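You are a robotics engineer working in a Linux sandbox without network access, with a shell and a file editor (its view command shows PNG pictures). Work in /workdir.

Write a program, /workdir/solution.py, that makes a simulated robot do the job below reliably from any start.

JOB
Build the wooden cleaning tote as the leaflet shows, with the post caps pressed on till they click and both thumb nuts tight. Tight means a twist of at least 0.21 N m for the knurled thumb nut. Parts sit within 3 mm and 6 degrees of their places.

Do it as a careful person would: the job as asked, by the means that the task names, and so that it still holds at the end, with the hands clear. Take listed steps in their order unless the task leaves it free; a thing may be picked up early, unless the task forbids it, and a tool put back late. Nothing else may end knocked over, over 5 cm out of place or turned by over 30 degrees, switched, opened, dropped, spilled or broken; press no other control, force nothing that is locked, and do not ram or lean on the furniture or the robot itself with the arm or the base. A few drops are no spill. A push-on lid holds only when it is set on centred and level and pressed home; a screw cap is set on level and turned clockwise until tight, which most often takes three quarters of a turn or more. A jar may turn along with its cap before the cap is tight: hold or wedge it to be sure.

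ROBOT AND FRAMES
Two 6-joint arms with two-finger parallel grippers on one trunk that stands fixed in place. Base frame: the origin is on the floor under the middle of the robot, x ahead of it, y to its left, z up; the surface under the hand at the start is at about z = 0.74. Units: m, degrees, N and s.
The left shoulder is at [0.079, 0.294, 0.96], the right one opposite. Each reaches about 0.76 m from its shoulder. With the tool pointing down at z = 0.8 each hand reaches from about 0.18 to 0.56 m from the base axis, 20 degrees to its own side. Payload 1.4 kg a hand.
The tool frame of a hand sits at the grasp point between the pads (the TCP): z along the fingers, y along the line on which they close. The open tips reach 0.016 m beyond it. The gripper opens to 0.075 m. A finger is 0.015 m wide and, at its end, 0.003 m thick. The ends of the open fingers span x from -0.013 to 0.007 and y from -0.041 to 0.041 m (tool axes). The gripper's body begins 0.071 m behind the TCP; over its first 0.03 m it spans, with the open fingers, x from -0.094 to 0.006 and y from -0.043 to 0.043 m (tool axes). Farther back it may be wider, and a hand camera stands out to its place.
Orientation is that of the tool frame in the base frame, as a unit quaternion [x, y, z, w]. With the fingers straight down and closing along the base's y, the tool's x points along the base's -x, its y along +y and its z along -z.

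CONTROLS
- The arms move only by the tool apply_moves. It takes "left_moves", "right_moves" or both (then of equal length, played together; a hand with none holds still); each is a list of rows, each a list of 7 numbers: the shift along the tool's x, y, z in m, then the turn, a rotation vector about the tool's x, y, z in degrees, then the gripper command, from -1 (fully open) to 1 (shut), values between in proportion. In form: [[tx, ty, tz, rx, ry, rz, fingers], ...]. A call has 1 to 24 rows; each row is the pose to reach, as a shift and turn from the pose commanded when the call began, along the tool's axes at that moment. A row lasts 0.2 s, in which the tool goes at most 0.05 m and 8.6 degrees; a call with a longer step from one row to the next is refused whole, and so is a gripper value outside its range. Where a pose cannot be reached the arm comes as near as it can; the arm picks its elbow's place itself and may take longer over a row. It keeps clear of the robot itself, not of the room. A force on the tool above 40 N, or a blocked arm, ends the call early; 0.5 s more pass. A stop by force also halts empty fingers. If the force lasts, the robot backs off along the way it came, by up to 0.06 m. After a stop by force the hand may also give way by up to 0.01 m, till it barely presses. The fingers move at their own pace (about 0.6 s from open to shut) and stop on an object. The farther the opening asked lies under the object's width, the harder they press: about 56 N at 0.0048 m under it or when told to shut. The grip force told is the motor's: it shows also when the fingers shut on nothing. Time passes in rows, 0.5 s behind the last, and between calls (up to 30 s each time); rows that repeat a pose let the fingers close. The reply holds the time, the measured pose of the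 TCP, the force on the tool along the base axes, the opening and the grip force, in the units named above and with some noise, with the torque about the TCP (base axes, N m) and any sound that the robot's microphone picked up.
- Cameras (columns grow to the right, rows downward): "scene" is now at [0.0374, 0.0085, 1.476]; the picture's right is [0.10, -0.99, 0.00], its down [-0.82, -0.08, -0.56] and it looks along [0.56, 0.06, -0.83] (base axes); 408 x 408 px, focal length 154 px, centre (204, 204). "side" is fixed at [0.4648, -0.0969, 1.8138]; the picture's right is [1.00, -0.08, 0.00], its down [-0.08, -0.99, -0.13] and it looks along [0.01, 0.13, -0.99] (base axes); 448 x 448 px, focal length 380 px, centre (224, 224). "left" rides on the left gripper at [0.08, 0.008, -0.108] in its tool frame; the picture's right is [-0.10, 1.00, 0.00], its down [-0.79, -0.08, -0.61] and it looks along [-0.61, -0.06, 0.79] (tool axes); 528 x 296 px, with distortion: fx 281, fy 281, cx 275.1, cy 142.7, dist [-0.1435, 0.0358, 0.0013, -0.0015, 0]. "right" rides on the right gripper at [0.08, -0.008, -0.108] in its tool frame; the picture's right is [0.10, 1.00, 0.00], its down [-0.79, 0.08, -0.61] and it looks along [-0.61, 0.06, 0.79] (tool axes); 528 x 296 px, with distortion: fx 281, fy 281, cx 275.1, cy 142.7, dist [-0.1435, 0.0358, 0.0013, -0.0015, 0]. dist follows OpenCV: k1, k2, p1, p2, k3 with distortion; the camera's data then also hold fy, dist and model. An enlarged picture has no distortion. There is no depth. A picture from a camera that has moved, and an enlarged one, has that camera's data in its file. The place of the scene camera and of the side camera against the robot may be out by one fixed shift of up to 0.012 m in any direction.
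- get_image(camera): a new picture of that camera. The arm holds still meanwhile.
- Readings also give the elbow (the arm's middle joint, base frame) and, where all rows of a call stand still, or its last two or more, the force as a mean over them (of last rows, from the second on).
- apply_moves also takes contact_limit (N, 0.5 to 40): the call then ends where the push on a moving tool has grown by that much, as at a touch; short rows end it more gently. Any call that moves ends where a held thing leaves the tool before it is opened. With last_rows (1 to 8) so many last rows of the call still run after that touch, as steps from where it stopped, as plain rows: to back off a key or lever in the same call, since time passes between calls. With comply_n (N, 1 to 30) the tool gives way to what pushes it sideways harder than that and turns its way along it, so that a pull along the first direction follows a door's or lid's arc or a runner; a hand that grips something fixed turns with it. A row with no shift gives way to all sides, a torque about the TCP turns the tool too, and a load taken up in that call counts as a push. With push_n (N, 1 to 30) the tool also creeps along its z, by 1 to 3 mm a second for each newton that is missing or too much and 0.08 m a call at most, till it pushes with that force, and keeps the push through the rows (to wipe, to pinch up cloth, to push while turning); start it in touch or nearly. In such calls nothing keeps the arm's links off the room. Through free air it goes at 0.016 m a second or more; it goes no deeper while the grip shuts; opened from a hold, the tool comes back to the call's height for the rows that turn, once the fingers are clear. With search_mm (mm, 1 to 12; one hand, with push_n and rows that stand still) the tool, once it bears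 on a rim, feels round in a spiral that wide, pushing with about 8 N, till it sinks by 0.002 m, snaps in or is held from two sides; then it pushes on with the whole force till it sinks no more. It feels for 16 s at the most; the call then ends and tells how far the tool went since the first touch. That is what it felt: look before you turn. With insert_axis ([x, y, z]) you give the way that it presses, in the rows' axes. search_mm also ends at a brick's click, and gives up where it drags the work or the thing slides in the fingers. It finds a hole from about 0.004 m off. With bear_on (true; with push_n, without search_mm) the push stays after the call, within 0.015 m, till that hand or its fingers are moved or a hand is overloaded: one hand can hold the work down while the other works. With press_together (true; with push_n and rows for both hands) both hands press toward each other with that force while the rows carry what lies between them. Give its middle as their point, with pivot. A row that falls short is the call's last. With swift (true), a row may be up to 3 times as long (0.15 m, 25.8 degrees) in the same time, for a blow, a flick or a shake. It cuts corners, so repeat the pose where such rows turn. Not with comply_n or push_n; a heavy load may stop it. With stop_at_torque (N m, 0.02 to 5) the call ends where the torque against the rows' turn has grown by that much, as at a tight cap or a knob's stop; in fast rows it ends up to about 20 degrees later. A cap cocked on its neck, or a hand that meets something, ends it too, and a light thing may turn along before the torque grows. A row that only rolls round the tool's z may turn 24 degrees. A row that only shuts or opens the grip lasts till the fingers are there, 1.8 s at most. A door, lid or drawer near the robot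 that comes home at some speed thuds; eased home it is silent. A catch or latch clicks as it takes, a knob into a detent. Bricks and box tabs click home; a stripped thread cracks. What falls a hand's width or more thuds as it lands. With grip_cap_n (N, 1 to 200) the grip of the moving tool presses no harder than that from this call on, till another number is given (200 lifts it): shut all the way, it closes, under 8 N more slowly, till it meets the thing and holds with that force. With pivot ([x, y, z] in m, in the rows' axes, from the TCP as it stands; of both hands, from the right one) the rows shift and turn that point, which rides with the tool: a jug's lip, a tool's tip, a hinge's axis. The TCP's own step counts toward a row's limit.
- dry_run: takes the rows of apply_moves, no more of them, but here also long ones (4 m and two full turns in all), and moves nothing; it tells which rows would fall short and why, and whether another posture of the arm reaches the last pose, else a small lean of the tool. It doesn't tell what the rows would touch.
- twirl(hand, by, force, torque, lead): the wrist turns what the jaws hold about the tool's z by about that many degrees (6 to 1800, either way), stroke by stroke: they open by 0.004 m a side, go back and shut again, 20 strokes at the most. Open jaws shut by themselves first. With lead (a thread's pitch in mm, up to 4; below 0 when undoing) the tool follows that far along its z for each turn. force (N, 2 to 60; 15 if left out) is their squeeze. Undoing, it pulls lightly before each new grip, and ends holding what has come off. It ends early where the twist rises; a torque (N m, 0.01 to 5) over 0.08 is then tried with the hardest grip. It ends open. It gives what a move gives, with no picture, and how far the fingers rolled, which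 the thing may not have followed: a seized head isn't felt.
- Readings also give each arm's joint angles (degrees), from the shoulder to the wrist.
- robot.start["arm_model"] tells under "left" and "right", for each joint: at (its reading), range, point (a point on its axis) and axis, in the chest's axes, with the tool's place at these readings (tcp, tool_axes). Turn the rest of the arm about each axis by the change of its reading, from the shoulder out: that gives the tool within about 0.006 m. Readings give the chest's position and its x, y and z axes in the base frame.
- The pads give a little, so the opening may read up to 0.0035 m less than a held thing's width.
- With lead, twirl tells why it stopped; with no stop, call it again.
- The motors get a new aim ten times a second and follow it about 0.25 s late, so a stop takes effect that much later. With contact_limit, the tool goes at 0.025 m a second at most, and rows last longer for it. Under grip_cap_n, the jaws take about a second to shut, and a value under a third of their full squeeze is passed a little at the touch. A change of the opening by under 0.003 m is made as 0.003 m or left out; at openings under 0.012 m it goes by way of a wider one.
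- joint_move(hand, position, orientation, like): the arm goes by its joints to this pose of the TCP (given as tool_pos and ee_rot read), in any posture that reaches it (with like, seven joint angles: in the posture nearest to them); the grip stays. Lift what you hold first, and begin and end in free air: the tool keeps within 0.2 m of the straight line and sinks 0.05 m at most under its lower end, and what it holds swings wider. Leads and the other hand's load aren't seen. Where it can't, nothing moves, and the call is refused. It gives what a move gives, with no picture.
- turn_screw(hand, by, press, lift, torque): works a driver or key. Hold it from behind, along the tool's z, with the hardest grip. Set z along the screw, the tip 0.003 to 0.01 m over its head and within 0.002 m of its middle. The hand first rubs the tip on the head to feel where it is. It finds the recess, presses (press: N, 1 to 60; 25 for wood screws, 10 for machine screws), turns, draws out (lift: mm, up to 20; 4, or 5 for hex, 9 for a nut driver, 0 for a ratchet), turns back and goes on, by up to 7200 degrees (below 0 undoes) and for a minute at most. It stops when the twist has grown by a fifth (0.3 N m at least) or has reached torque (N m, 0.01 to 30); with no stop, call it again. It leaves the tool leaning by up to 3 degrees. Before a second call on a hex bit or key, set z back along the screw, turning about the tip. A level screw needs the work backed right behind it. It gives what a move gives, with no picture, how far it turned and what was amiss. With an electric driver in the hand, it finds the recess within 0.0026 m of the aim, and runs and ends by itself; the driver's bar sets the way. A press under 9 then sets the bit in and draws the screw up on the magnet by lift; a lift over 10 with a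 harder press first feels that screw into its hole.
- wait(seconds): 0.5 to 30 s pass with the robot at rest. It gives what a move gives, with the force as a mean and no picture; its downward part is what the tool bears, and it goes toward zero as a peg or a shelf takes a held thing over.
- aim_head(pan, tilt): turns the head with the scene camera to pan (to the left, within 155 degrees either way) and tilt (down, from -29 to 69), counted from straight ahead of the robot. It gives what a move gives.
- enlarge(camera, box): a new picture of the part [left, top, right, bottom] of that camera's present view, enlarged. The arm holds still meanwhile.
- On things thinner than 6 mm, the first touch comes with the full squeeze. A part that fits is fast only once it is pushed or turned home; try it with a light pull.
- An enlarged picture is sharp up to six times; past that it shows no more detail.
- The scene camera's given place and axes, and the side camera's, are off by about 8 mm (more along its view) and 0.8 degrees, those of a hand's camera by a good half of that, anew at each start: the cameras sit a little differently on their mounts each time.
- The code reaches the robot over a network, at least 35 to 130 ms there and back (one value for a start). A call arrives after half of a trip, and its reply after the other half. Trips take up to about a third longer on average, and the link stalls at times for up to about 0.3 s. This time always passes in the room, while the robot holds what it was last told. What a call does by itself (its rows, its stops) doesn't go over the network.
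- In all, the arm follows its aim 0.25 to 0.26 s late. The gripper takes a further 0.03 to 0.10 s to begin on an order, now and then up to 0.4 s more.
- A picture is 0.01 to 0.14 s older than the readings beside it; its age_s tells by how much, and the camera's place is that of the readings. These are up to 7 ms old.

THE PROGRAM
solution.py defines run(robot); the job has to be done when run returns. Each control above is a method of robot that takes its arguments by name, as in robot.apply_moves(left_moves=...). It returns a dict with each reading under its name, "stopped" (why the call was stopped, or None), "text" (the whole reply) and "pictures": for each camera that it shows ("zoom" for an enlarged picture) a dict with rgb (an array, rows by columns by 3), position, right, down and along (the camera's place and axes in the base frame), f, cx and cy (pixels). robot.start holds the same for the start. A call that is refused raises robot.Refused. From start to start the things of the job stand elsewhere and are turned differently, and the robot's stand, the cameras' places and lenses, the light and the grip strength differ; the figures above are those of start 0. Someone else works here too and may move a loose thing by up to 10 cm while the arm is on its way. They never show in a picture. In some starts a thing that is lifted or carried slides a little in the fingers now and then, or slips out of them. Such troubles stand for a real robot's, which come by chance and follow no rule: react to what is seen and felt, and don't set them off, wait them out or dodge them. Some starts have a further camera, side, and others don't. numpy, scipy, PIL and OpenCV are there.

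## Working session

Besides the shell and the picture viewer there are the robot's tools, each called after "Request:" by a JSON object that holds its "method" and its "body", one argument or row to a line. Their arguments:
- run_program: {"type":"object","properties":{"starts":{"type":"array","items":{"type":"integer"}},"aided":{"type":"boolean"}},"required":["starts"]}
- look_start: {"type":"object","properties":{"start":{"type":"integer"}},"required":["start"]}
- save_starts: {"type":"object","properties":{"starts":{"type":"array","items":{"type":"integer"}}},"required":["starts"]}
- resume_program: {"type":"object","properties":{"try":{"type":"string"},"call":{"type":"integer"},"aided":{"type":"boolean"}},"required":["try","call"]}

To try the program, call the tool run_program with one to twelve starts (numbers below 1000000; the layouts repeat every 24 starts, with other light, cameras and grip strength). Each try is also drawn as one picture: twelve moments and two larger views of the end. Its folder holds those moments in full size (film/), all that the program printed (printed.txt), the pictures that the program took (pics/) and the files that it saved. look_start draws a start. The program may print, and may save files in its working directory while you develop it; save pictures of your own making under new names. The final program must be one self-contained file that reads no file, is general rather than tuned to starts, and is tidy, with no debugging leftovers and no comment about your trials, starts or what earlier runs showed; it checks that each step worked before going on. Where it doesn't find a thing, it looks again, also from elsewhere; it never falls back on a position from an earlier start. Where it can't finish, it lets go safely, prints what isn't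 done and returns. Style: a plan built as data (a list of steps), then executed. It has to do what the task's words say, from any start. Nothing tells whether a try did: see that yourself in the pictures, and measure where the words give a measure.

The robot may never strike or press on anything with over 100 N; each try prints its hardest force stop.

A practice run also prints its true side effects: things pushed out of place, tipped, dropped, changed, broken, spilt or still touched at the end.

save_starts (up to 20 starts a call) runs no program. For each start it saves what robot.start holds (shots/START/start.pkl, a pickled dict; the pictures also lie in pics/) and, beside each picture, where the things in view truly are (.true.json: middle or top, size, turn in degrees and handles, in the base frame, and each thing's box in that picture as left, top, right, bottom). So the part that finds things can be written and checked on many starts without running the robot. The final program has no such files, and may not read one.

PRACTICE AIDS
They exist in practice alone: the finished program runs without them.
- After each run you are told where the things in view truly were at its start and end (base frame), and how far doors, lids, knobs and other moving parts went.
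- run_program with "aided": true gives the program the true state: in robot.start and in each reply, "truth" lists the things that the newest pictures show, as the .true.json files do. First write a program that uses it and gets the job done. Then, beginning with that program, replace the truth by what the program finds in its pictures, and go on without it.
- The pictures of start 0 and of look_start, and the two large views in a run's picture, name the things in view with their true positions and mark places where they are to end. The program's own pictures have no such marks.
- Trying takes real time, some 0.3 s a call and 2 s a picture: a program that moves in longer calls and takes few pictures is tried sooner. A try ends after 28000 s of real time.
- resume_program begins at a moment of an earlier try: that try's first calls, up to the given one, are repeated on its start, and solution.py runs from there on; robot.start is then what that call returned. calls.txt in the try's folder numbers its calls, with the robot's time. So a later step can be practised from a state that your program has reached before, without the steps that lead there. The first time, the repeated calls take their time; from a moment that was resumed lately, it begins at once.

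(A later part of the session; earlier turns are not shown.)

```bash
cd /workdir && cat src/70_job.py
```

```text
# ------------------------------------------------------------------ skills

PAD = np.array([[0, 0, 8 * MM]])
HOVER = 0.045
SLOTS = [Seat("slot", "panel", None, T, fixture="rack") for T in RACK_SEATS]
SEATED = spread((0.6, 0.6, 4), (0.7, 0.7, 2))
IN_SLOT = spread((10, 1, 0.5), (3, 0.5, 1.5))
IN_GRIP, FROM_SLOT = spread((1.5, 0.3, 1.5), (0.7, 2, 0.7)), spread((1.2, 0.3, 0.6), (0.7, 0.4, 0.7))
LOOK_AROUND = [(x, y) for y in (0.09, 0.27, 0.45) for x in (0.25, 0.48)]


class Job:
    """The skills that the steps of the plan call for."""

    def __init__(self, robot):
        self.robot, self.world = robot, World()
        self.arms = [Arm(robot, self.world, side) for side in SIDES]
        self.planner = Planner(self.world, self.arms)
        self.rack_home, self.tries = None, 0

    def use(self, arm):
        """Parks every arm but one."""
        for other in self.arms:
            if other is not arm:
                other.park()

    def holder(self):
        return next((arm for arm in self.arms if arm.load()), None)

    # -- looking

    def survey(self):
        """Checks what is known and looks for what is not, with the head's camera."""
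        world, lens = self.world, self.robot.start["pictures"]["scene"]
        self.use(None)
        if world.head is None:
            self.robot.aim_head(pan=0, tilt=61)
        boxes = [np.add((u, v, u, v), (-0.235, -0.235, 0.235, 0.235)) * lens["f"] + lens["cx"]
                 for v in (-0.17, 0.15) for u in (-0.6, -0.2, 0.2, 0.6)]
        data = stitch([self.robot.enlarge(camera="scene", box=[round(v) for v in box])["pictures"]["zoom"]
                       for box in boxes])
        world.head = world.head or Camera(world.belief, world.floor, camera_pose(data), spread((6, 6, 9), 0.6))
        picture = Picture(data, world.head)
        if world.table_edges is None:
            world.map_table(picture)
        for thing in world.children(world.table):
            world.track(picture, thing)
        world.find_lost(picture)
        for panel in world.children(world.rack) if world.rack.known() else ():
            world.observe(picture, panel)
        if not world.base.known():
            raise Trouble("the base is not to be seen")

    def calibrate(self):
        """Each hand's camera looks at its fingers, and at the base from postures that differ widely."""
        base = self.world.base
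        for arm in self.arms:
            self.use(arm)
            views, costs = self.planner.views(arm, base.world()[:3, 3] + 0.04 * UP)
            postures, apart = backward(arm.side, views), np.full(len(views), 1.5)
            for k in range(5):
                best = np.argmax(apart - 0.3 * costs)
                apart = np.minimum(apart, norm(postures - postures[best]))
                arm.travel(views[best])
                if k == 0:
                    arm.find_fingers()
                if not self.world.track(arm.look(), base) and not base.known():
                    raise Trouble("the base is not where it was")

    def look_around(self):
        """Searches the table with the hands' cameras while anything is missing."""
        for arm, (x, y) in itertools.product(sorted(self.arms, key=lambda arm: arm.parked), LOOK_AROUND):
            if not self.world.missing():
                return
            views, costs = self.planner.views(arm, np.array([x, y * SIDES[arm.side], TABLE_Z]))
            if len(views):
                self.use(arm)
                arm.travel(views[np.argmin(costs + RANDOM.random(len(costs)))])
                lost = self.world.missing()
                self.world.find_lost(arm.look())
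                for thing in lost:
                    if thing.known() and not any(self.world.track(arm.look(), thing)
                                                 for _ in self.side_views(arm, thing) if thing.known()):
                        thing.parent = None

    def inspect(self, arm, thing):
        """Makes sure of a thing under the hand, and of its neighbours."""
        world, place = self.world, thing.world()[:3, 3]
        picture = arm.look()
        root = thing if thing.parent is world.table else thing.parent
        near = [t for t in world.children(world.table) if t.kind != "leaflet" and t is not root
                and norm(t.world()[:3, 3] - place) < 0.1 + t.shape.ball()[1]]
        if False in [world.track(picture, t) for t in [root] + near]:
            raise Trouble("something has been moved")
        if thing.kind in HANDLING:
            picture = arm.look(place, thing.shape.ball()[1] + 0.02)
            if not world.observe(picture, thing, slacks=[IN_SLOT] if root is world.rack else []):
                raise Trouble(f"the {thing.kind} cannot be made out")

    def check_load(self, arm, picture=None):
        """Measures how the part sits in the fingers."""
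        part = arm.load()
        if not arm.holds(HANDLING[part.kind].width):
            raise Trouble(f"the {part.kind} is not in the fingers")
        picture = picture or arm.look(part.world()[:3, 3], part.shape.ball()[1] + 0.01)
        axes = adjoint(inverse(part.T))
        creep, slide, knock = [axes @ spread((across, 0.1, along), (deg / 10, deg, deg / 10)) @ axes.T
                               for across, along, deg in ((0.3, 0.3, 0.3), (0.8, 5, 2), (6, 7, 12))]
        slide += spread((0, 0, 3), 0)
        part.loosen(creep)
        tiers = [[slide], [knock]] if part.kind == "panel" else [[slide, knock]]
        if all(self.world.observe(picture, part, slacks=slacks) is False for slacks in tiers):
            raise Trouble(f"the {part.kind} cannot be made out in the fingers")

    def side_views(self, arm, part):
        """Takes the hand's camera to places that see a part from its side, the nearest first."""
        views, costs = self.planner.views(arm, part.world()[:3, 3])
        eyes = apply(inverse(part.world()), (views @ arm.mount)[:, :3, 3])
        costs += norm(backward(arm.side, views) - arm.tool.q) - 8 * np.minimum(np.abs(eyes[:, 1]) / norm(eyes), 0.55)
        for _ in range(min(3, len(views))):
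            best = costs.argmin()
            costs += 3 * (norm(eyes - eyes[best]) < 0.15)
            arm.travel(views[best])
            yield

    def check_seat(self, arm, part, above=0.0):
        """Makes sure that a part sits in its seat; if not, it counts as loose or as lost."""
        world, expected, found = self.world, part.T, False
        for _ in itertools.chain([] if part.kind == "panel" else [None], self.side_views(arm, part)):
            picture = arm.look(part.world()[:3, 3], part.shape.ball()[1] + 0.05)
            slacks = [spread((1, 1, HANDLING[part.kind].release / MM / 2), 2)]
            if world.observe(picture, part.parent, True) and world.observe(picture, part, slacks=slacks):
                off = part.T[:3, 3] - part.seat[:3, 3]
                if norm(off[:2]) < 3 * MM and -2.5 * MM < off[2] < above + 2.5 * MM:
                    return
                found = off[2] > 0
                if not found:
                    part.attach(part.parent, expected, SEATED)
        world.unseat(part)
        part.parent = part.parent if found else None
        raise Trouble(f"the {part.kind} is not in its seat")

    # -- taking and setting down

    def seize(self, arm, thing, grasp, opening, colour=None):
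        """Goes to a thing, looks at it and shuts the fingers on it; the planner shuns that grasp from then on."""
        self.use(arm)
        arm.opening = opening
        planned = self.world.squared(thing) @ grasp
        self.planner.setbacks.append((arm.side, planned))
        arm.travel(raised(planned, HOVER))
        self.inspect(arm, thing)
        T = self.world.squared(thing) @ grasp
        if colour not in (None, thing.colour):
            raise Trouble(f"the {thing.kind} is not {colour}")
        if norm(T[:3, 3] - planned[:3, 3]) > 0.012 or norm(to_twist(inverse(T) @ planned)[3:]) > 10 * DEG:
            raise Trouble(f"the {thing.kind} stands otherwise than was thought")
        arm.settle(raised(T, HOVER - 5 * MM), PAD, 2.5 * MM, 6 * MM)
        arm.glide(raised(T, 1.5 * MM), GENTLE)
        if not arm.settle(T, PAD, 1.2 * MM, 1.2 * MM, 5) and norm(arm.miss(T, PAD)).max() > 5 * MM:
            raise Trouble(f"the fingers do not get to the {thing.kind}")
        arm.grip(0)

    def take(self, carry, colour=None):
        world, arm, part, way = self.world, carry.arm, carry.thing, HANDLING[carry.thing.kind]
        self.seize(arm, part, carry.grasp, way.opening, colour)
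        picture, shelved = arm.look(part.world()[:3, 3], part.shape.ball()[1] + 0.01), part.parent is world.rack
        doubt = FROM_SLOT if shelved and world.observe(picture, world.rack, True) else IN_GRIP
        start, before = arm.tool.world(), part.T
        off = to_twist(inverse(start) @ part.world() @ carry.grasp) * (1, 0, 1, 0, 1, 0)
        part.attach(arm.tool, from_twist(off) @ inverse(carry.hold), doubt)
        self.tries = 0
        self.check_load(arm, picture)
        if shelved:
            arm.rise(0.03, GENTLE)
            if world.observe(arm.look(), world.rack, True) is False:
                arm.glide(raised(start, -3 * MM), GENTLE)
                part.attach(world.rack, before, IN_SLOT)
                raise Trouble("the panel sticks in the rack")
        arm.rise(start[2, 3] - arm.tool.world()[2, 3] + max(way.lift, way.entry) + 5 * MM)
        self.check_load(arm)

    def let_go(self, arm, opening):
        arm.grip(opening)
        arm.rise(HOVER + 5 * MM)

    def put_down(self, arm, spot):
        """Stands the held part on a free spot of the table."""
        part = arm.load()
        way = HANDLING[part.kind]
        if spot is None:
            raise Trouble(f"there is no free spot for the {part.kind}")
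        arm.travel(raised(spot, way.lift) @ inverse(part.T))
        self.check_load(arm)
        T, foot = spot @ inverse(part.T), apply(part.T, part.shape.bounds()[0][None] * UP)
        arm.glide(raised(T, 8 * MM))
        arm.settle(raised(T, 6 * MM), np.vstack([PAD, foot]), 2 * MM, 3 * MM, 3)
        arm.follow([raised(arm.command, -arm.miss(T, foot)[0, 2] - 4 * MM)], GENTLE)
        self.world.set_down(part, part.world(), KINDS[part.kind].rests[0], 2, 3)
        self.let_go(arm, way.opening)
        if not self.world.track(arm.look(spot[:3, 3], part.shape.ball()[1] + 0.025), part):
            raise Trouble(f"the {part.kind} did not stay where it was set down")

    def empty_hand(self, seat=None, shelve=True):
        """A held panel goes back into the rack, any other part onto the table."""
        arm = self.holder()
        if arm and arm.load().kind == "panel" and shelve:
            slots = [slot for slot in SLOTS if not self.world.occupant(slot)]
            holds = inverse(arm.load().T)[None]
            Shelving(self, arm, min(slots, key=lambda slot: self.planner.placings(arm, slot, holds)[0][0])).run()
        elif arm:
            self.use(arm)
            self.put_down(arm, self.planner.ferry(arm.load(), seat, arm)[1])

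    def move_aside(self, part, depth=0):
        """Sets a part on a free spot, after moving whatever keeps the hand from it."""
        carry, spot = self.planner.ferry(part)
        if spot is None:
            self.make_way(part, depth)
            return self.move_aside(part, depth + 1)
        self.take(carry)
        self.put_down(carry.arm, spot)

    def make_way(self, part, depth=0):
        if depth > 3:
            raise Trouble(f"there is no way to get at a {part.kind}")
        thing, area = self.planner.hindrance(part)
        with self.planner.keeping_free(area):
            if thing is self.world.base:
                self.bring_base(SEATS)
            else:
                self.move_aside(thing, depth + 1)

    def lay_out(self, seats):
        self.empty_hand()
        hemmed_in = self.planner.hemmed_in(seats)
        for part in sorted(hemmed_in, key=lambda part: self.planner.easiest_pick(part).cost):
            self.move_aside(part)
        if hemmed_in:
            self.bring_base(seats)

    def haul(self, fixture, haul, opening, handle=None):
        """Clears the way for the base or the rack and moves it."""
        arm = haul.arm
        with self.planner.keeping_free(outline(fixture.shape, haul.path)):
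            self.empty_hand()
            for part in haul.blockers:
                self.move_aside(part)
        self.seize(arm, handle or fixture, inverse(handle.T) @ haul.grasp if handle else haul.grasp, opening)
        self.drag(arm, fixture, haul.path[1:])
        self.let_go(arm, opening)
        self.world.set_down(fixture, fixture.world(), fixture.rest, 3, 2)
        if not self.world.track(arm.look(), fixture):
            fixture.parent = None
            raise Trouble(f"the {fixture.kind} is not where it was set down")

    def drag(self, arm, fixture, path):
        """Leads a gripped fixture through some poses, watching it: it trails the hand and may turn in the fingers."""
        world, start = self.world, arm.tool.world()
        lead = raised(start, 4 * MM if fixture is world.base else 0)
        arm.settle(lead, PAD, 4 * MM, 1.5 * MM, 5)
        attitude, sag, level = inverse(planar(start)) @ start, arm.command @ inverse(arm.aim(lead)), lead[2, 3]
        for goal in path:
            for _ in range(4):
                grasp = inverse(planar(fixture.world())) @ planar(arm.tool.world())
                lead = raised(planar(goal) @ inverse(planar(fixture.world())) @ lead, level - arm.tool.world()[2, 3])
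                if np.isinf(arm.space().reach(lead)) or norm(lead[:3, 3] - arm.tool.world()[:3, 3]) > 0.09:
                    raise Trouble(f"the {fixture.kind} has to be gripped anew")
                arm.follow([sag @ arm.aim(lead)], STEADY)
                world.set_down(fixture, planar(arm.tool.world()) @ inverse(grasp), fixture.rest, 4, 3)
                fixture.loosen(spread(1.5, 1))
                if world.track(arm.look(), fixture) is False:
                    raise Trouble(f"the {fixture.kind} does not come along")
                if norm(outline(fixture.shape, fixture.world()) - outline(fixture.shape, goal)).max() < 0.015:
                    break
            else:
                raise Trouble(f"the {fixture.kind} sticks")
        arm.glide(planar(arm.tool.world()) @ attitude, GENTLE)

    def draw_rack_near(self):
        if not self.world.rack.known():
            raise Trouble("the rack is not to be seen")
        if self.rack_home is None:
            self.rack_home = self.world.rack.world()
            self.planner.reserved = [footprint(self.world.rack)]
        haul, handle = self.planner.rack_haul()
        if haul:
            self.haul(self.world.rack, haul, HANDLING["panel"].opening, handle)

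    def put_rack_back(self):
        def astray():
            off = inverse(self.rack_home) @ self.world.rack.world()
            return norm(off[:2, 3]) > 0.036 or abs(wrap(heading(off), np.pi)) > 15 * DEG

        if astray():
            self.haul(self.world.rack, self.planner.rack_return(self.rack_home), RAIL_OPENING)
        if astray():
            raise Trouble("the rack is not back in its place")

    def bring_base(self, seats):
        haul = self.planner.base_haul([seat for seat in seats if not self.world.occupant(seat)])
        if haul:
            self.haul(self.world.base, haul, PILLAR_OPENING)

    # -- putting in

    def candidates(self, seat):
        """The parts that may go into a seat, the nearest first; only one, if that has stuck on its way in."""
        place = (self.world.base.world() @ seat.T)[:2, 3]
        parts = sorted(self.planner.loose(seat.kind, seat.colour), key=lambda t: norm(t.world()[:2, 3] - place))
        if not parts:
            for part in self.planner.loose(seat.kind):
                part.colour = None
            raise Trouble(f"no {seat.name} is to be seen")
        return parts[:1] if norm(parts[0].world()[:2, 3] - place) < 0.01 else parts

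    def fetch(self, seat):
        """Takes a part for a seat, by way of a free spot if no arm can well bring one straight there."""
        if all(np.isinf(self.planner.seat_costs(arm, seat)).all() for arm in self.arms):
            self.bring_base(SEATS)
        carry, spot = self.planner.supply(seat, self.candidates(seat))
        if np.isinf(carry.cost):
            if seat.kind == "panel":
                self.draw_rack_near()
                self.bring_base(SEATS)
            else:
                self.make_way(self.candidates(seat)[0])
            carry, spot = self.planner.supply(seat, self.candidates(seat))
        if spot is not None:
            self.take(carry)
            self.put_down(carry.arm, spot)
            carry = self.planner.carry(seat, self.candidates(seat))
        if np.isinf(carry.cost):
            raise Trouble(f"no {seat.kind} can be brought to its place")
        self.take(carry, seat.colour)

    def install(self, seat):
        """Puts a part in; one that has twice not gone in is set down and gripped anew."""
        arm = self.holder()
        if self.world.occupant(seat):
            return self.check_seat(min(self.arms, key=lambda arm: arm.parked), self.world.occupant(seat))
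        if arm and (self.tries >= 2 or np.isinf(self.planner.placings(arm, seat, inverse(arm.load().T)[None])[0][0])):
            self.empty_hand(seat)
        if not self.holder():
            self.fetch(seat)
        self.tries += 1
        INSERTIONS.get(seat.kind, Insertion)(self, self.holder(), seat).run()

    def tighten(self, seat):
        if not self.world.occupant(seat):
            self.install(seat)
        Tightening(self, seat).run()

    # -- after trouble

    def lose(self, part):
        """A part that has left the fingers right over a slot or a seat is looked for there first."""
        world, place = self.world, part.world()[:2, 3]
        part.parent = None
        for seat in SLOTS + SEATS:
            over = norm((world.fixture(seat).world() @ seat.T)[:2, 3] - place) < 5 * MM
            if over and seat.kind == part.kind and not world.occupant(seat):
                part.seat = seat.T
                part.attach(world.fixture(seat), raised(seat.T, 5 * MM * (seat.kind in ("cap", "nut"))), SEATED)
                if seat.kind == "cap":
                    world.unseat(part)

    def back_off(self):
        """Lifts the hands clear; a part that is well in the fingers stays there."""
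        for arm in self.arms:
            if not arm.parked:
                part = arm.load()
                if part and not arm.holds(HANDLING[part.kind].width):
                    self.lose(part)
                if arm.opening == 0 and not arm.load():
                    arm.grip(arm.gap() + 0.016)
                arm.rise(np.clip(TABLE_Z + 0.24 - arm.tool.world()[2, 3], 0, 0.15))

    def recover(self):
        """Backs off and finds again whatever has gone missing."""
        self.back_off()
        if self.world.missing():
            self.survey()
            self.look_around()

    def open_hands(self):
        """Lets go of what can be neither put in nor put away."""
        for arm in self.arms:
            if arm.opening == 0:
                for part in self.world.children(arm.tool):
                    part.parent = None
                self.let_go(arm, arm.gap() + 0.016)
```

```bash
cd /workdir && cat src/75_insert.py src/80_plan.py; cat tmp/hooks.py
```

```text
class Insertion:
    """Puts the part that an arm holds into its seat."""

    DOUBT = SEATED

    def __init__(self, job, arm, seat):
        self.job, self.world, self.arm, self.seat = job, job.world, arm, seat
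        self.part, self.way = arm.load(), HANDLING[seat.kind]
        self.fixture, self.entry = job.world.fixture(seat), self.way.entry
        self.turn = job.planner.placings(arm, seat, inverse(self.part.T)[None], self.part)[1][0]
        low, high = self.part.shape.bounds()
        self.feet = np.array([(x * (high[0] - high[1]), 0, low[2]) for x in (-1, 1)])
        self.sag = np.eye(4)

    def goal(self, height, offset=np.eye(4)):
        """The tool's pose with the part at a height over its seat."""
        return self.fixture.world() @ self.seat.T @ raised(offset, height) @ self.turn @ inverse(self.part.T)

    def command(self, height, offset=np.eye(4)):
        return self.sag @ self.arm.aim(self.goal(height, offset))

    def points(self):
        return apply(self.part.T, self.feet)

    def height(self):
        return self.arm.miss(self.goal(0), self.points())[:, 2].mean()

    def sight(self):
        """Measures the part against its fixture in one enlarged picture."""
        world, arm = self.world, self.arm
        picture = arm.look(apply(self.part.world(), self.feet).mean(0), self.part.shape.ball()[1] + 0.03)
        self.job.check_load(arm, picture)
        self.fixture.loosen(resting_spread(self.fixture.T, 0.3, 0.1))
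        if not world.track(picture, self.fixture):
            raise Trouble(f"the {self.fixture.kind} cannot be made out")

    def approach(self):
        arm, height = self.arm, self.entry + 0.025
        self.job.use(arm)
        space = arm.space()
        offsets = min(self.seat.ways_in, key=lambda way: space.effort(np.array([self.goal(height, T) for T in way])).sum())
        arm.travel(self.goal(height, offsets[0]))
        self.fixture.loosen(resting_spread(self.fixture.T, 0.7, 0.5))
        if not self.world.track(arm.look(), self.fixture):
            raise Trouble(f"the {self.fixture.kind} is not where it was")
        self.sight()
        for offset in [*offsets, np.eye(4)]:
            height = max(height - 0.009, self.entry + 8 * MM)
            arm.glide(self.goal(height, offset), GENTLE)
            arm.settle(self.goal(height, offset), self.points(), 1.2 * MM, 3 * MM, 4)

    def line_up(self):
        """Holds the part just over its opening, and notes how far the command has to lead for that."""
        self.sight()
        self.arm.settle(self.goal(self.entry + 4 * MM), self.points(), 0.6 * MM, 1.5 * MM)
        self.sag = self.arm.command @ inverse(self.arm.aim(self.goal(self.height())))

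    def wiggle(self, radius):
        """Offsets that lead round a circle and twist to and fro."""
        angles = np.linspace(0, 2 * np.pi, 12, endpoint=False)
        twist = min(radius / self.part.shape.bounds()[1][0], 3 * DEG)
        return [*(shift(radius * np.cos(angles), radius * np.sin(angles)) @ turn("z", twist * np.sin(2 * angles)))]

    def lower(self, floor, stalls):
        """Lowers the part to a height under a light push, wiggling it wherever it sticks."""
        aimed, stalled = self.height(), 0
        while self.height() > floor + 1.5 * MM and stalled <= stalls:
            before = self.height()
            guided = not stalled and before < self.entry - 4 * MM
            target = min(before - 8 * MM, max(before - 0.017, floor - 5 * MM) if guided else np.inf)
            offsets = self.wiggle((0.4 + 0.8 * stalled) * MM) if stalled else []
            self.arm.send([self.command(h) for h in np.linspace(aimed, target, 4)[1:]]
                          + [self.command(target, offset) for offset in offsets + [np.eye(4)]])
            aimed, stalled = target, 0 if self.height() < before - 3.5 * MM else stalled + 1
            if offsets:
                self.fixture.loosen(resting_spread(self.fixture.T, 0.8, 0.5))
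        return self.height() <= floor + 1.5 * MM

    def lowest(self):
        """How far down the hand takes the part."""
        return 0

    def put_in(self):
        """One attempt from just over the opening; True if the part can be let go."""
        if self.lower(self.entry - 7 * MM, 3):
            self.lower(self.lowest(), 2)
        return self.height() < self.way.release + 3 * MM

    def ease_off(self):
        self.arm.follow([self.command(self.height() - MM)], GENTLE)

    def hand_over(self, height=0.0):
        """From now on the part belongs to its fixture."""
        self.part.seat = self.seat.T
        self.part.attach(self.fixture, self.seat.T @ raised(self.turn, height), self.DOUBT)

    def holds_fast(self):
        """Tries the part with a light pull."""
        self.ease_off()
        height = self.height()
        self.arm.follow([self.command(height + 0.014)], GENTLE)
        return self.height() < height + 4.5 * MM

    def run(self):
        self.approach()
        for _ in range(2):
            self.line_up()
            if self.put_in():
                return self.finish()
            self.arm.follow([self.command(self.entry + 9 * MM)], GENTLE)
        raise Trouble(f"the {self.seat.kind} does not go in")

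    def finish(self):
        self.ease_off()
        self.hand_over()
        self.job.let_go(self.arm, self.way.width + 0.016)
        self.verify()

    def verify(self):
        self.job.check_seat(self.arm, self.part)


class PanelInsertion(Insertion):
    """Where the hand has no room to go along, a panel slides the rest of the way by itself."""

    def lowest(self):
        heights = np.arange(self.way.release, -MM, -2 * MM)
        space = Space(self.world, self.arm.tool, self.way.width + 0.016, but=[self.part])
        room = space.room(backward(self.arm.side, np.array([self.goal(h) for h in heights])))[0]
        return max(heights[room < 8 * MM], default=5 * MM)


class Shelving(Insertion):
    """Stands a panel in a slot of the rack."""

    DOUBT = spread((3, 1, 0.3), (2, 0.3, 1))

    def __init__(self, job, arm, seat):
        super().__init__(job, arm, seat)
        self.entry = 0.02

    def approach(self):
        self.job.use(self.arm)
        self.arm.travel(self.goal(self.way.lift + 0.01))
        self.sight()
        for height in (0.06, self.entry + 0.012):
            self.arm.glide(self.goal(height), GENTLE)
            self.arm.settle(self.goal(height), self.points(), 1.5 * MM, 3 * MM, 4)

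    def put_in(self):
        self.lower(3 * MM, 3)
        return self.height() < 0.013

    def verify(self):
        self.job.inspect(self.arm, self.part)


class CapInsertion(Insertion):
    """A cap is pressed, harder step by step, till it is heard to snap home."""

    def put_in(self):
        arm = self.arm
        arm.snapped = False
        self.lower(1.5 * MM, 1)
        for _ in range(12):
            if arm.snapped or arm.reply[arm.side + "_ft_force"][2] > 22 or self.height() < -4 * MM:
                break
            arm.send([raised(arm.command, -3 * MM)] * 2)
        return arm.snapped or self.holds_fast()

    def verify(self):
        if not self.arm.snapped:
            self.job.check_seat(self.arm, self.part)


class NutInsertion(Insertion):
    """A nut is set on its stud and given a first turn under a light push."""

    def __init__(self, job, arm, seat):
        super().__init__(job, arm, seat)
        stroke = job.planner.stroke(arm, seat, inverse(self.part.T))
        if len(stroke) < SHORTEST_STROKE:
            raise Trouble("the wrist has no room to turn the nut")
        self.turn, self.stroke = stroke[0], inverse(stroke[0]) @ stroke

    def put_in(self):
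        self.lower(self.entry - 2.7 * MM, 2)
        height, first = self.height(), self.turn
        self.arm.send([self.command(height - 6 * MM, T) for T in self.stroke])
        self.turn = self.stroke[-1] @ first
        if self.height() < self.entry - 1.2 * MM or self.holds_fast():
            return True
        self.turn = first
        self.arm.send([self.command(height + 0.01, T) for T in self.stroke[::-1]])
        return False

    def finish(self):
        self.ease_off()
        self.hand_over(self.height())
        self.arm.grip(self.way.opening)


class Tightening:
    """Runs a started nut down its stud by strokes of the wrist, till it takes the twist."""

    PITCH, STOP, PROOF = 1.25 * MM, 0.3, 0.42

    def __init__(self, job, seat):
        self.job, self.world, self.seat, self.way = job, job.world, seat, HANDLING["nut"]
        self.nut = self.world.occupant(seat)
        options = [(arm, T, job.planner.stroke(arm, seat, T)) for arm in job.arms for T in self.way.holds[:2]]
        self.arm, self.hold, self.stroke = max(
            options, key=lambda option: len(option[2]) - 6 * option[0].parked - 16 * tilt_cost(option[1][None])[0])
        if len(self.stroke) < SHORTEST_STROKE:
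            raise Trouble("the wrist has no room to turn the nut")
        self.sag = np.eye(4)

    def height(self):
        return self.nut.T[2, 3] - self.seat.T[2, 3]

    def goal(self, offset, lift=0.0):
        return self.world.base.world() @ self.seat.T @ raised(offset, self.height() + lift) @ self.hold

    def commands(self, offsets, lift):
        return [self.sag @ self.arm.aim(self.goal(T, lift)) for T in offsets]

    def angle(self):
        """How far the hand has come in its stroke."""
        return (0.3 - heading(self.arm.tool.world() @ inverse(self.goal(self.stroke[0])))) % (2 * np.pi) - 0.3

    def sight(self):
        world, picture = self.world, self.arm.look(self.nut.world()[:3, 3], 0.05)
        world.base.loosen(resting_spread(world.base.T, 1, 1))
        self.nut.loosen(spread((0, 0, 0.5), 0))
        if not world.track(picture, world.base):
            raise Trouble("the base cannot be made out")
        if not world.observe(picture, self.nut, slacks=[spread((0, 0, 3), 0)]):
            self.arm.rise(HOVER)
            self.job.check_seat(self.arm, self.nut, self.way.entry)
            raise Trouble("the nut is hard to make out")

    def approach(self):
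        arm = self.arm
        self.job.use(arm)
        arm.opening = self.way.opening
        if norm(arm.miss(self.goal(self.stroke[0]), PAD)).max() < 0.02:
            arm.rise(0.025)
        arm.travel(self.goal(self.stroke[0], 0.026))
        self.world.track(arm.look(), self.world.base)
        self.sight()
        arm.settle(self.goal(self.stroke[0], 0.022), PAD, 2 * MM, 4 * MM)
        arm.glide(self.goal(self.stroke[0], MM), GENTLE)

    def prove(self):
        """Turns on by small steps; True once the nut is felt to bear plainly more than the twist that is asked."""
        first = self.angle()
        for angle in np.arange(first, min(first + 60 * DEG, (len(self.stroke) - 1) * STROKE_STEP), 1.5 * DEG):
            self.arm.send(self.commands([self.stroke[0] @ turn("z", -angle - 1.5 * DEG)] * 3, -3 * MM))
            if self.arm.twist() > self.PROOF:
                return True
        return False

    def turn_once(self):
        """Grips the nut, turns it as far as the wrist goes and comes back open; True if it is tight."""
        arm, start = self.arm, self.goal(self.stroke[0])
        arm.settle(start, PAD, MM, 1.5 * MM, 3)
        self.sag = arm.command @ inverse(arm.aim(start))
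        arm.grip(0)
        if not arm.holds(self.way.width):
            raise Trouble("the nut is not in the fingers")
        tight = arm.send(self.commands(self.stroke, -3 * MM), self.STOP) and self.height() < 3 * MM and self.prove()
        reached = self.stroke[0] @ turn("z", -self.angle())
        arm.send(self.commands([reached], 0))
        arm.grip(self.way.opening)
        if not tight:
            arm.send(self.commands(self.stroke[max(0, int(self.angle() / STROKE_STEP))::-1], MM))
        return tight

    def run(self):
        self.approach()
        heights, patience = [self.height()], int(3 * 2 * np.pi / (len(self.stroke) * STROKE_STEP))
        while not self.turn_once():
            self.sight()
            heights.append(self.height())
            if len(heights) > patience and heights[-patience - 1] - heights[-1] < 0.8 * self.PITCH:
                raise Trouble("the nut does not run down its stud")
        self.arm.rise(HOVER)


INSERTIONS = {"panel": PanelInsertion, "cap": CapInsertion, "nut": NutInsertion}


# -------------------------------------------------------------------- plan

def place(x, y, z, yaw=0):
    return shift(x * MM, y * MM, z * MM) @ turn("z", yaw * DEG)


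BETWEEN_PILLARS = [[place(0, y, 0, yaw), place(0, 0, 0, yaw)] for y in (-45, 45) for yaw in (-25, 25)]
BESIDE_STUDS = [[place(0, y, 0)] for y in (-45, 45)]
POSTS = [Seat(f"corner post {k + 1}", "post", None, place(x, y, 50)) for k, (x, y) in enumerate(CORNERS)]
DIVIDER = Seat("yellow divider", "panel", "yellow", place(0, 0, 52, 90), BETWEEN_PILLARS)
SIDE_PANELS = [Seat(f"white side panel {k + 1}", "panel", "white", place(x / 2, y, 52), [[place(x / 8, 0, 0)]])
               for k, (x, y) in enumerate(CORNERS)]
END_PANELS = [Seat(f"blue end panel {k + 1}", "panel", "blue", place(x, 0, 52, 90)) for k, x in enumerate((110, -110))]
CAPS = [Seat(f"post cap {k + 1}", "cap", None, place(x, y, 101)) for k, (x, y) in enumerate(CORNERS)]
BAR = Seat("handle bar", "bar", None, place(0, 0, 172, 90), BESIDE_STUDS)
NUTS = [Seat(f"thumb nut {k + 1}", "nut", None, place(x, y, 188)) for k, (x, y) in enumerate(MIDDLES)]
SEATS = [*POSTS, DIVIDER, *SIDE_PANELS, *END_PANELS, *CAPS, BAR, *NUTS]

Step = namedtuple("Step", "name skill arguments")
PLAN = [
    Step("survey the table", Job.survey, ()),
    Step("calibrate the arms", Job.calibrate, ()),
    Step("look for hidden parts", Job.look_around, ()),
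    Step("draw the rack within reach", Job.draw_rack_near, ()),
    Step("set the base within reach", Job.bring_base, (SEATS,)),
    *[Step("put in the " + seat.name, Job.install, (seat,)) for seat in POSTS],
    Step("lay out the parts that the tote would hem in", Job.lay_out, (SEATS,)),
    *[Step("put in the " + seat.name, Job.install, (seat,)) for seat in [DIVIDER, *SIDE_PANELS, *END_PANELS, *CAPS, BAR]],
    *[Step("screw on the " + seat.name, Job.tighten, (seat,)) for seat in NUTS],
    Step("put the rack back", Job.put_rack_back, ()),
    Step("take the hands clear", Job.use, (None,)),
]
RETREAT = [
    Step("lift the hands", Job.back_off, ()),
    Step("put away the held part", Job.empty_hand, ()),
    Step("set down the held part", Job.empty_hand, (None, False)),
    Step("open the hands", Job.open_hands, ()),
    Step("take the hands clear", Job.use, (None,)),
]
ATTEMPTS = 12


def attempt(job, step, attempts):
    """Tries a step until it has worked, recovering from each trouble; a second stop by force ends it."""
    stops = 0
    for count in range(attempts):
        try:
            if count:
                job.recover()
            step.skill(job, *step.arguments)
            return True
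        except (Trouble, job.robot.Refused) as trouble:
            print(f"{step.name}: {trouble}")
            stops += isinstance(trouble, Blocked)
            if stops > 1:
                break
    return False


def run(robot, plan=PLAN):
    job = Job(robot)
    for index, step in enumerate(plan):
        if not attempt(job, step, ATTEMPTS):
            for way_out in RETREAT:
                attempt(job, way_out, 2)
            print("Not done:", "; ".join(step.name for step in plan[index:]))
            return
    print("The tote is built.")


# ==== dev hooks
import sys, time, pickle, os, traceback, builtins
np.set_printoptions(precision=1, suppress=True, linewidth=220)
DEV = dict(n=0, t=0.0, truth=[], job=None, t0=time.time(), calls=0, keep=False, plan=None)
def log(*a): builtins.print('[%4d %4.0f]' % (DEV['calls'], DEV['t']), *a, file=DEV['out'])
def print(*a): log("PRINT", *a)
class Spy:
    def __init__(s, r): s.r = r; s.start = r.start; s.Refused = r.Refused
    def __getattr__(s, k):
        def f(**kw):
            rep = getattr(s.r, k)(**kw); DEV['calls'] += 1
            DEV['t'] = rep.get('t', DEV['t']); DEV['truth'] = rep.get('truth') or DEV['truth']
            extra = [l for l in rep['text'].split('\n') if k in ('apply_moves', 'twirl', 'wait') and l.strip() and not l.startswith(('left_', 'right_', 'chest', 'head', 't:', 'truth', 'stops so far', 'left joints allow', 'right joints allow'))]
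            if rep.get('stopped') or extra: log('REPLY', k, rep.get('stopped'), extra)
            return rep
        return f
def truth_err(thing):
    if not DEV['truth'] or not thing.known(): return ''
    c = apply(thing.world(), thing.shape.ball()[0])
    ts = [t for t in DEV['truth'] if thing.kind in t['name']]
    if not ts: return ''
    t = min(ts, key=lambda t: norm(c - t['centre']))
    return 'err %s tilt %s' % ((c - t['centre']) * 1e3, t['tilt']) if norm(c - t['centre']) < .03 else 'err far'
def overlay(pic, items, bad):
    im = np.ascontiguousarray((255 * (np.clip(pic.rgb[:, :, ::-1], 0, 255) / 255.) ** .75).astype(np.uint8))
    k = 1.5 if im.shape[1] < 600 else 1
    im = cv2.resize(im, None, fx=k, fy=k, interpolation=cv2.INTER_CUBIC)
    for fit, T in items:
        for u in ((pic.project(apply(T, fit.visible(T, 1200)[0])) + .5) * k).astype(int): im[u[1], u[0]] = (0, 0, 255) if bad else (0, 255, 0)
    return im
_best = Fit.best
def best(s, twists=None):
    m = _best(s, twists)
    if m is not None: DEV.setdefault('fits', []).append((s, m))
    return m
Fit.best = best
_update = Belief.update
def update(s, frame, camera, match): DEV['used'] = match; _update(s, frame, camera, match)
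Belief.update = update
_observe = World.observe
def observe(s, pic, thing, whole=False, slacks=()):
    DEV['fits'] = []; before = inverse(pic.camera.world()) @ thing.world()
    r = _observe(s, pic, thing, whole, slacks); fits = DEV['fits']; DEV['n'] += 1
    if fits:
        k = [m is DEV['used'] for _, m in fits].index(True) if r else 0; f, m = fits[k]
        log('  see#%d' % DEV['n'], thing.kind, r, 's%.2f e%d su%.0f' % (m.score, m.evidence, f.surprise(m)), 'tier%d/%d' % (k, len(fits)), f.colour(m.T, ()), 'd', to_twist(inverse(before) @ m.T) / ([MM] * 3 + [DEG] * 3), truth_err(thing))
        cv2.imwrite('o%04d.jpg' % DEV['n'], overlay(pic, [(f, m.T)], not r), [cv2.IMWRITE_JPEG_QUALITY, 80])
        if (DEV['keep'] or (thing.kind == 'panel' and isinstance(thing.parent, Tool))) and pic.camera is not s.head:
            pickle.dump(dict(kind=thing.kind, held=isinstance(thing.parent, Tool), seated=thing.parent is s.base, rgb=pic.raw, f=pic.f, c=pic.centre + .5, dist=pic.dist, covered=pic.covered, T=m.T, ok=r, prior=(f.T, f.cov), cast=pic.camera.cast,
                         kids=[(c.kind, c.seat) for c in s.children(thing)] if whole else [],
                         others=[(t.kind, inverse(pic.camera.world()) @ t.world()) for t in s.things if t.known() and t is not thing and t.kind in KINDS and not (whole and t.parent is thing)]), open('k%04d.pkl' % DEV['n'], 'wb'))
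    else: log('  see', thing.kind, r)
    return r
World.observe = observe
_pic = Picture.__init__
def pic_init(s, data, camera): _pic(s, data, camera); s.raw = data['rgb']
Picture.__init__ = pic_init
def traced(cls, name, show=lambda s, a, r: ''):
    fn = getattr(cls, name)
    def w(s, *a, **k):
        t = time.process_time(); r = fn(s, *a, **k); log(' ' + name, show(s, a, r), '(%.1f)' % (time.process_time() - t)); return r
    setattr(cls, name, w)
def where(arm):
    T = arm.tool.world(); return '%s p%s q%s' % (arm.side[0], (T[:3, 3] * 1e3).round(), (arm.tool.q / DEG).round())
traced(Arm, 'swing', lambda s, a, r: where(s))
_route = Space.route
def route(s, a, b, **k):
    r = _route(s, a, b, **k); q = np.linspace(r[:-1], r[1:], 31, axis=1).reshape(-1, 6); room = s.room(q)[0] * 1e3
    log('  route room %.0f mid %.0f %.0f' % (room[0], room[12:-12].min(), room[-1]), 'via', (r[1:3] / DEG).round().astype(int).ravel()); return r
Space.route = route
traced(Arm, 'grip', lambda s, a, r: '%.1f' % (s.gap() * 1e3))
traced(Arm, 'settle', lambda s, a, r: '%s %s' % (r, (s.miss(a[0], a[1]) * 1e3).ravel()))
traced(Planner, 'carry', lambda s, a, r: '%.1f %s' % (r.cost, r.arm and r.arm.side))
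traced(Planner, 'ferry', lambda s, a, r: '%s %s %.1f %s %s' % (a[0].kind, a[0].world()[:2, 3] * 1e3, r[0].cost, r[0].arm and r[0].arm.side, r[0].arm and r[1][:2, 3] * 1e3))
traced(Planner, 'hindrance', lambda s, a, r: '%s by %s' % (a[0].kind, r[0].kind))
traced(Planner, 'hemmed_in', lambda s, a, r: [(t.kind, (t.world()[:2, 3] * 1e3).round()) for t in r])
traced(Planner, 'best_haul', lambda s, a, r: '%s %.1f %s %s -> %s turn %.0f blockers %s' % (a[0].kind, r.cost, r.arm.side, r.path[0][:2, 3] * 1e3, r.path[-1][:2, 3] * 1e3, wrap(heading(r.path[-1]) - heading(r.path[0])) / DEG, [t.kind for t in r.blockers]))
traced(Insertion, 'lower', lambda s, a, r: '%s %s %.1f' % (s.seat.kind, r, s.height() * 1e3))
traced(Job, 'check_seat', lambda s, a, r: '%s %s %s' % (a[1].kind, (a[1].T[:3, 3] - a[1].seat[:3, 3]) * 1e3, truth_err(a[1])))
traced(Job, 'recover', lambda s, a, r: 'missing %s' % [t.kind for t in s.world.missing()])
traced(Job, 'survey', lambda s, a, r: 'missing %s' % [t.kind for t in s.world.missing()])
traced(World, 'find', lambda s, a, r: '%s %s %s' % (a[1].kind, r, a[1].world()[:3, 3] * 1e3 if r else ''))
traced(Tightening, 'sight', lambda s, a, r: 'h %.1f yaw %.1f %s' % (s.height() * 1e3, heading(s.world.base.world()) / DEG, s.world.base.world()[:2, 3] * 1e3))
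traced(Tightening, 'prove', lambda s, a, r: '%s %s' % (r, tq(s.arm)))
traced(Tightening, 'turn_once', lambda s, a, r: '%s n%d' % (r, len(s.stroke)))
def tq(arm):
    F = np.array(arm.reply[arm.side + '_ft_force']); M = np.array(arm.reply[arm.side + '_torque'])
    return 'Mz %.2f F %s lag %.1f q6 %.1f' % (M[2], F, to_twist(inverse(arm.read()) @ arm.command)[5] / DEG, arm.tool.q[5] / DEG)
import re
START = int((re.findall(r'start(\d+)', os.getcwd()) or [-1])[0])
_send = Arm.send
def send(s, commands, torque=None):
    r = _send(s, commands, torque)
    if torque: log('    turned', r, tq(s))
    ins = DEV.get('ins')
    if ins and ins.arm is s and s.load():
        e = apply(inverse(ins.fixture.world() @ ins.seat.T), apply(s.tool.world(), ins.points())) - apply(ins.turn, ins.feet)
        lag = (s.command[:3, 3] - s.read()[:3, 3]) * 1e3
        log('    .%d' % len(commands), (e[:1 + (abs(ins.feet[0, 0]) > .001)] * 1e3).ravel(), 'lag', lag, 'F', np.array(s.reply[s.side + '_ft_force']), 'M', np.array(s.reply[s.side + '_torque']) * 1e3)
    return r
Arm.send = send
_ins = Insertion.run
def ins_run(s):
    DEV['ins'] = s
    try: _ins(s)
    finally: DEV['ins'] = None
Insertion.run = ins_run
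def seated_truth():
    log('TRUTH', [(t['name'][-4:], t['foot_top_z'], t['tilt']) for t in DEV['truth'] if t['foot_top_z'][0] > .747 or t['tilt'] > 3])
_attempt = attempt
def attempt(job, step, n):
    log('STEP', step.name, 'real %.0f cpu %.0f' % (time.time() - DEV['t0'], time.process_time()))
    return _attempt(job, step, n)
_run = run
def run(robot):
    DEV['out'] = open('out.txt', 'w', buffering=1)
    log(os.getcwd())
    try: _run(Spy(robot), DEV['plan'] or PLAN)
    except Exception: log('CRASH', traceback.format_exc()); builtins.print('CRASH')
    seated_truth(); log('END real %.0f cpu %.0f' % (time.time() - DEV['t0'], time.process_time()))
```

```bash
cd /workdir && cat tmp/off.py; cat sm.sh; cat sh.sh; cat tmp/r5.py; ls shots | tr '\n' ' '
```

```text
import glob,pickle,sys,time,os
exec(''.join(open(f).read() for f in sorted(glob.glob('/workdir/src/*.py'))))
np.set_printoptions(precision=1,suppress=True,linewidth=200)
sys.path.insert(0,'/workdir')
class R: pass
def world(s):
    """world from the true state saved for a start, or from the survey of run 007"""
    f=f'/workdir/tmp/W{s}.pkl'
    if not os.path.exists(f):
        import json
        from PIL import Image
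        d=[d for d in sorted(glob.glob(f'/workdir/runs/*_start{s}')) if len(glob.glob(d+'/pics/*zoom.json'))>=8][-1];W=World()
        data=stitch([{**json.load(open(g)),'rgb':np.array(Image.open(g[:-4]+'png').convert('RGB'))} for g in sorted(glob.glob(d+'/pics/*zoom.json'))[:8]])
        W.head=Camera(W.belief,W.floor,camera_pose(data),spread((6,6,9),.6));pic=Picture(data,W.head);W.map_table(pic);W.find_lost(pic)
        [W.observe(pic,p) for p in W.all('panel')]
        pickle.dump([(t.kind,t.T,t.colour,t.parent is not None, KINDS[t.kind].rests.index(t.rest) if 0 else 0) for t in W.things[:-1]]+[W.table_edges],open(f,'wb'))
    D=pickle.load(open(f,'rb'));W=World();W.table_edges=D[-1]
    for t,(k,T,c,ok,_) in zip(W.things,D[:-1]):
        t.colour=c
        if ok and k!='panel': t.attach(W.table,T,spread(1,1))
    r=R();r.start=pickle.load(open('/workdir/shots/0/start.pkl','rb'))
    arms=[Arm(r,W,x) for x in SIDES]
    return W,arms,Planner(W,arms)
#!/bin/bash
# summary of a run: sm.sh NNN
for d in /workdir/runs/$1_start*; do echo "== ${d##*/} $(grep END $d/out.txt | tail -1)"; grep "PRINT\|CRASH\|left the tool\|heard: [^s]" $d/out.txt | grep -v "REPLY.*torque grew" | cut -c1-130 | sed 's/  */ /g' | awk '{k=$0; sub(/^[^]]*\]/,"",k); if(k!=p) print; p=k}' | head -${2:-14}; done
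#!/bin/bash
# sh.sh RUN START pattern before after [nth]
f=/workdir/runs/$1_start$2/out.txt; n=$(grep -n "$3" $f | sed -n "${6:-1}p" | cut -d: -f1); sed -n "$((n-$4>0?n-$4:1)),$((n+$5))p" $f | sed 's/  */ /g; s/ M \[.*//; s/ tilt 0$//; s/\[ /[/g; s/ ([0-9.]*)$//' | cut -c1-150
exec(open('/workdir/tmp/off.py').read())
for s in map(int,sys.argv[1:]):
    W,arms,P=world(s); t0=time.time(); out=[s]
    P.reserved=[footprint(W.rack)]
    try:
        h,_=P.rack_haul()
        if h:
            out.append('rack %.1f %s turn %.0f bl %d'%(h.cost,(h.path[-1][:2,3]-h.path[0][:2,3])*1e3,wrap(heading(h.path[-1])-heading(h.path[0]))/DEG,len(h.blockers))); W.set_down(W.rack,h.path[-1],W.rack.rest,1,1)
        now=P.work_costs(W.base.world()[None],SEATS)[0]; h=P.base_haul(SEATS)
        out.append('now %.1f'%now)
        if h:
            out.append('base %.1f %s->%s yaw %.0f->%.0f bl %d'%(h.cost,h.path[0][:2,3]*1e3,h.path[-1][:2,3]*1e3,heading(h.path[0])/DEG,heading(h.path[-1])/DEG,len(h.blockers))); W.set_down(W.base,h.path[-1],W.base.rest,1,1)
        for t in P.loose():
            if t.kind!='panel': t.parent=None
        cs=[]
        for seat in SEATS:
            c=[P.seat_costs(a,seat).min() for a in arms]
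            if seat.kind=='panel': c=[c[int(W.rack.world()[1,3]<0)]]
            cs.append(min(c))
            if seat.kind=='nut': cs.append(max(len(P.stroke(a,seat,T)) for a in arms for T in HANDLING['nut'].holds[:2]))
            t=[t for t in W.all(seat.kind) if t.parent is not W.base][0]; t.attach(W.base,seat.T,spread(1,1)); t.seat=seat.T
        out.append(np.array(cs))
    except Trouble as e: out.append(e)
    print(*out,'%.0fs'%(time.time()-t0))
0 1 10 11 2 3 4 5 6 7 8 9 
```

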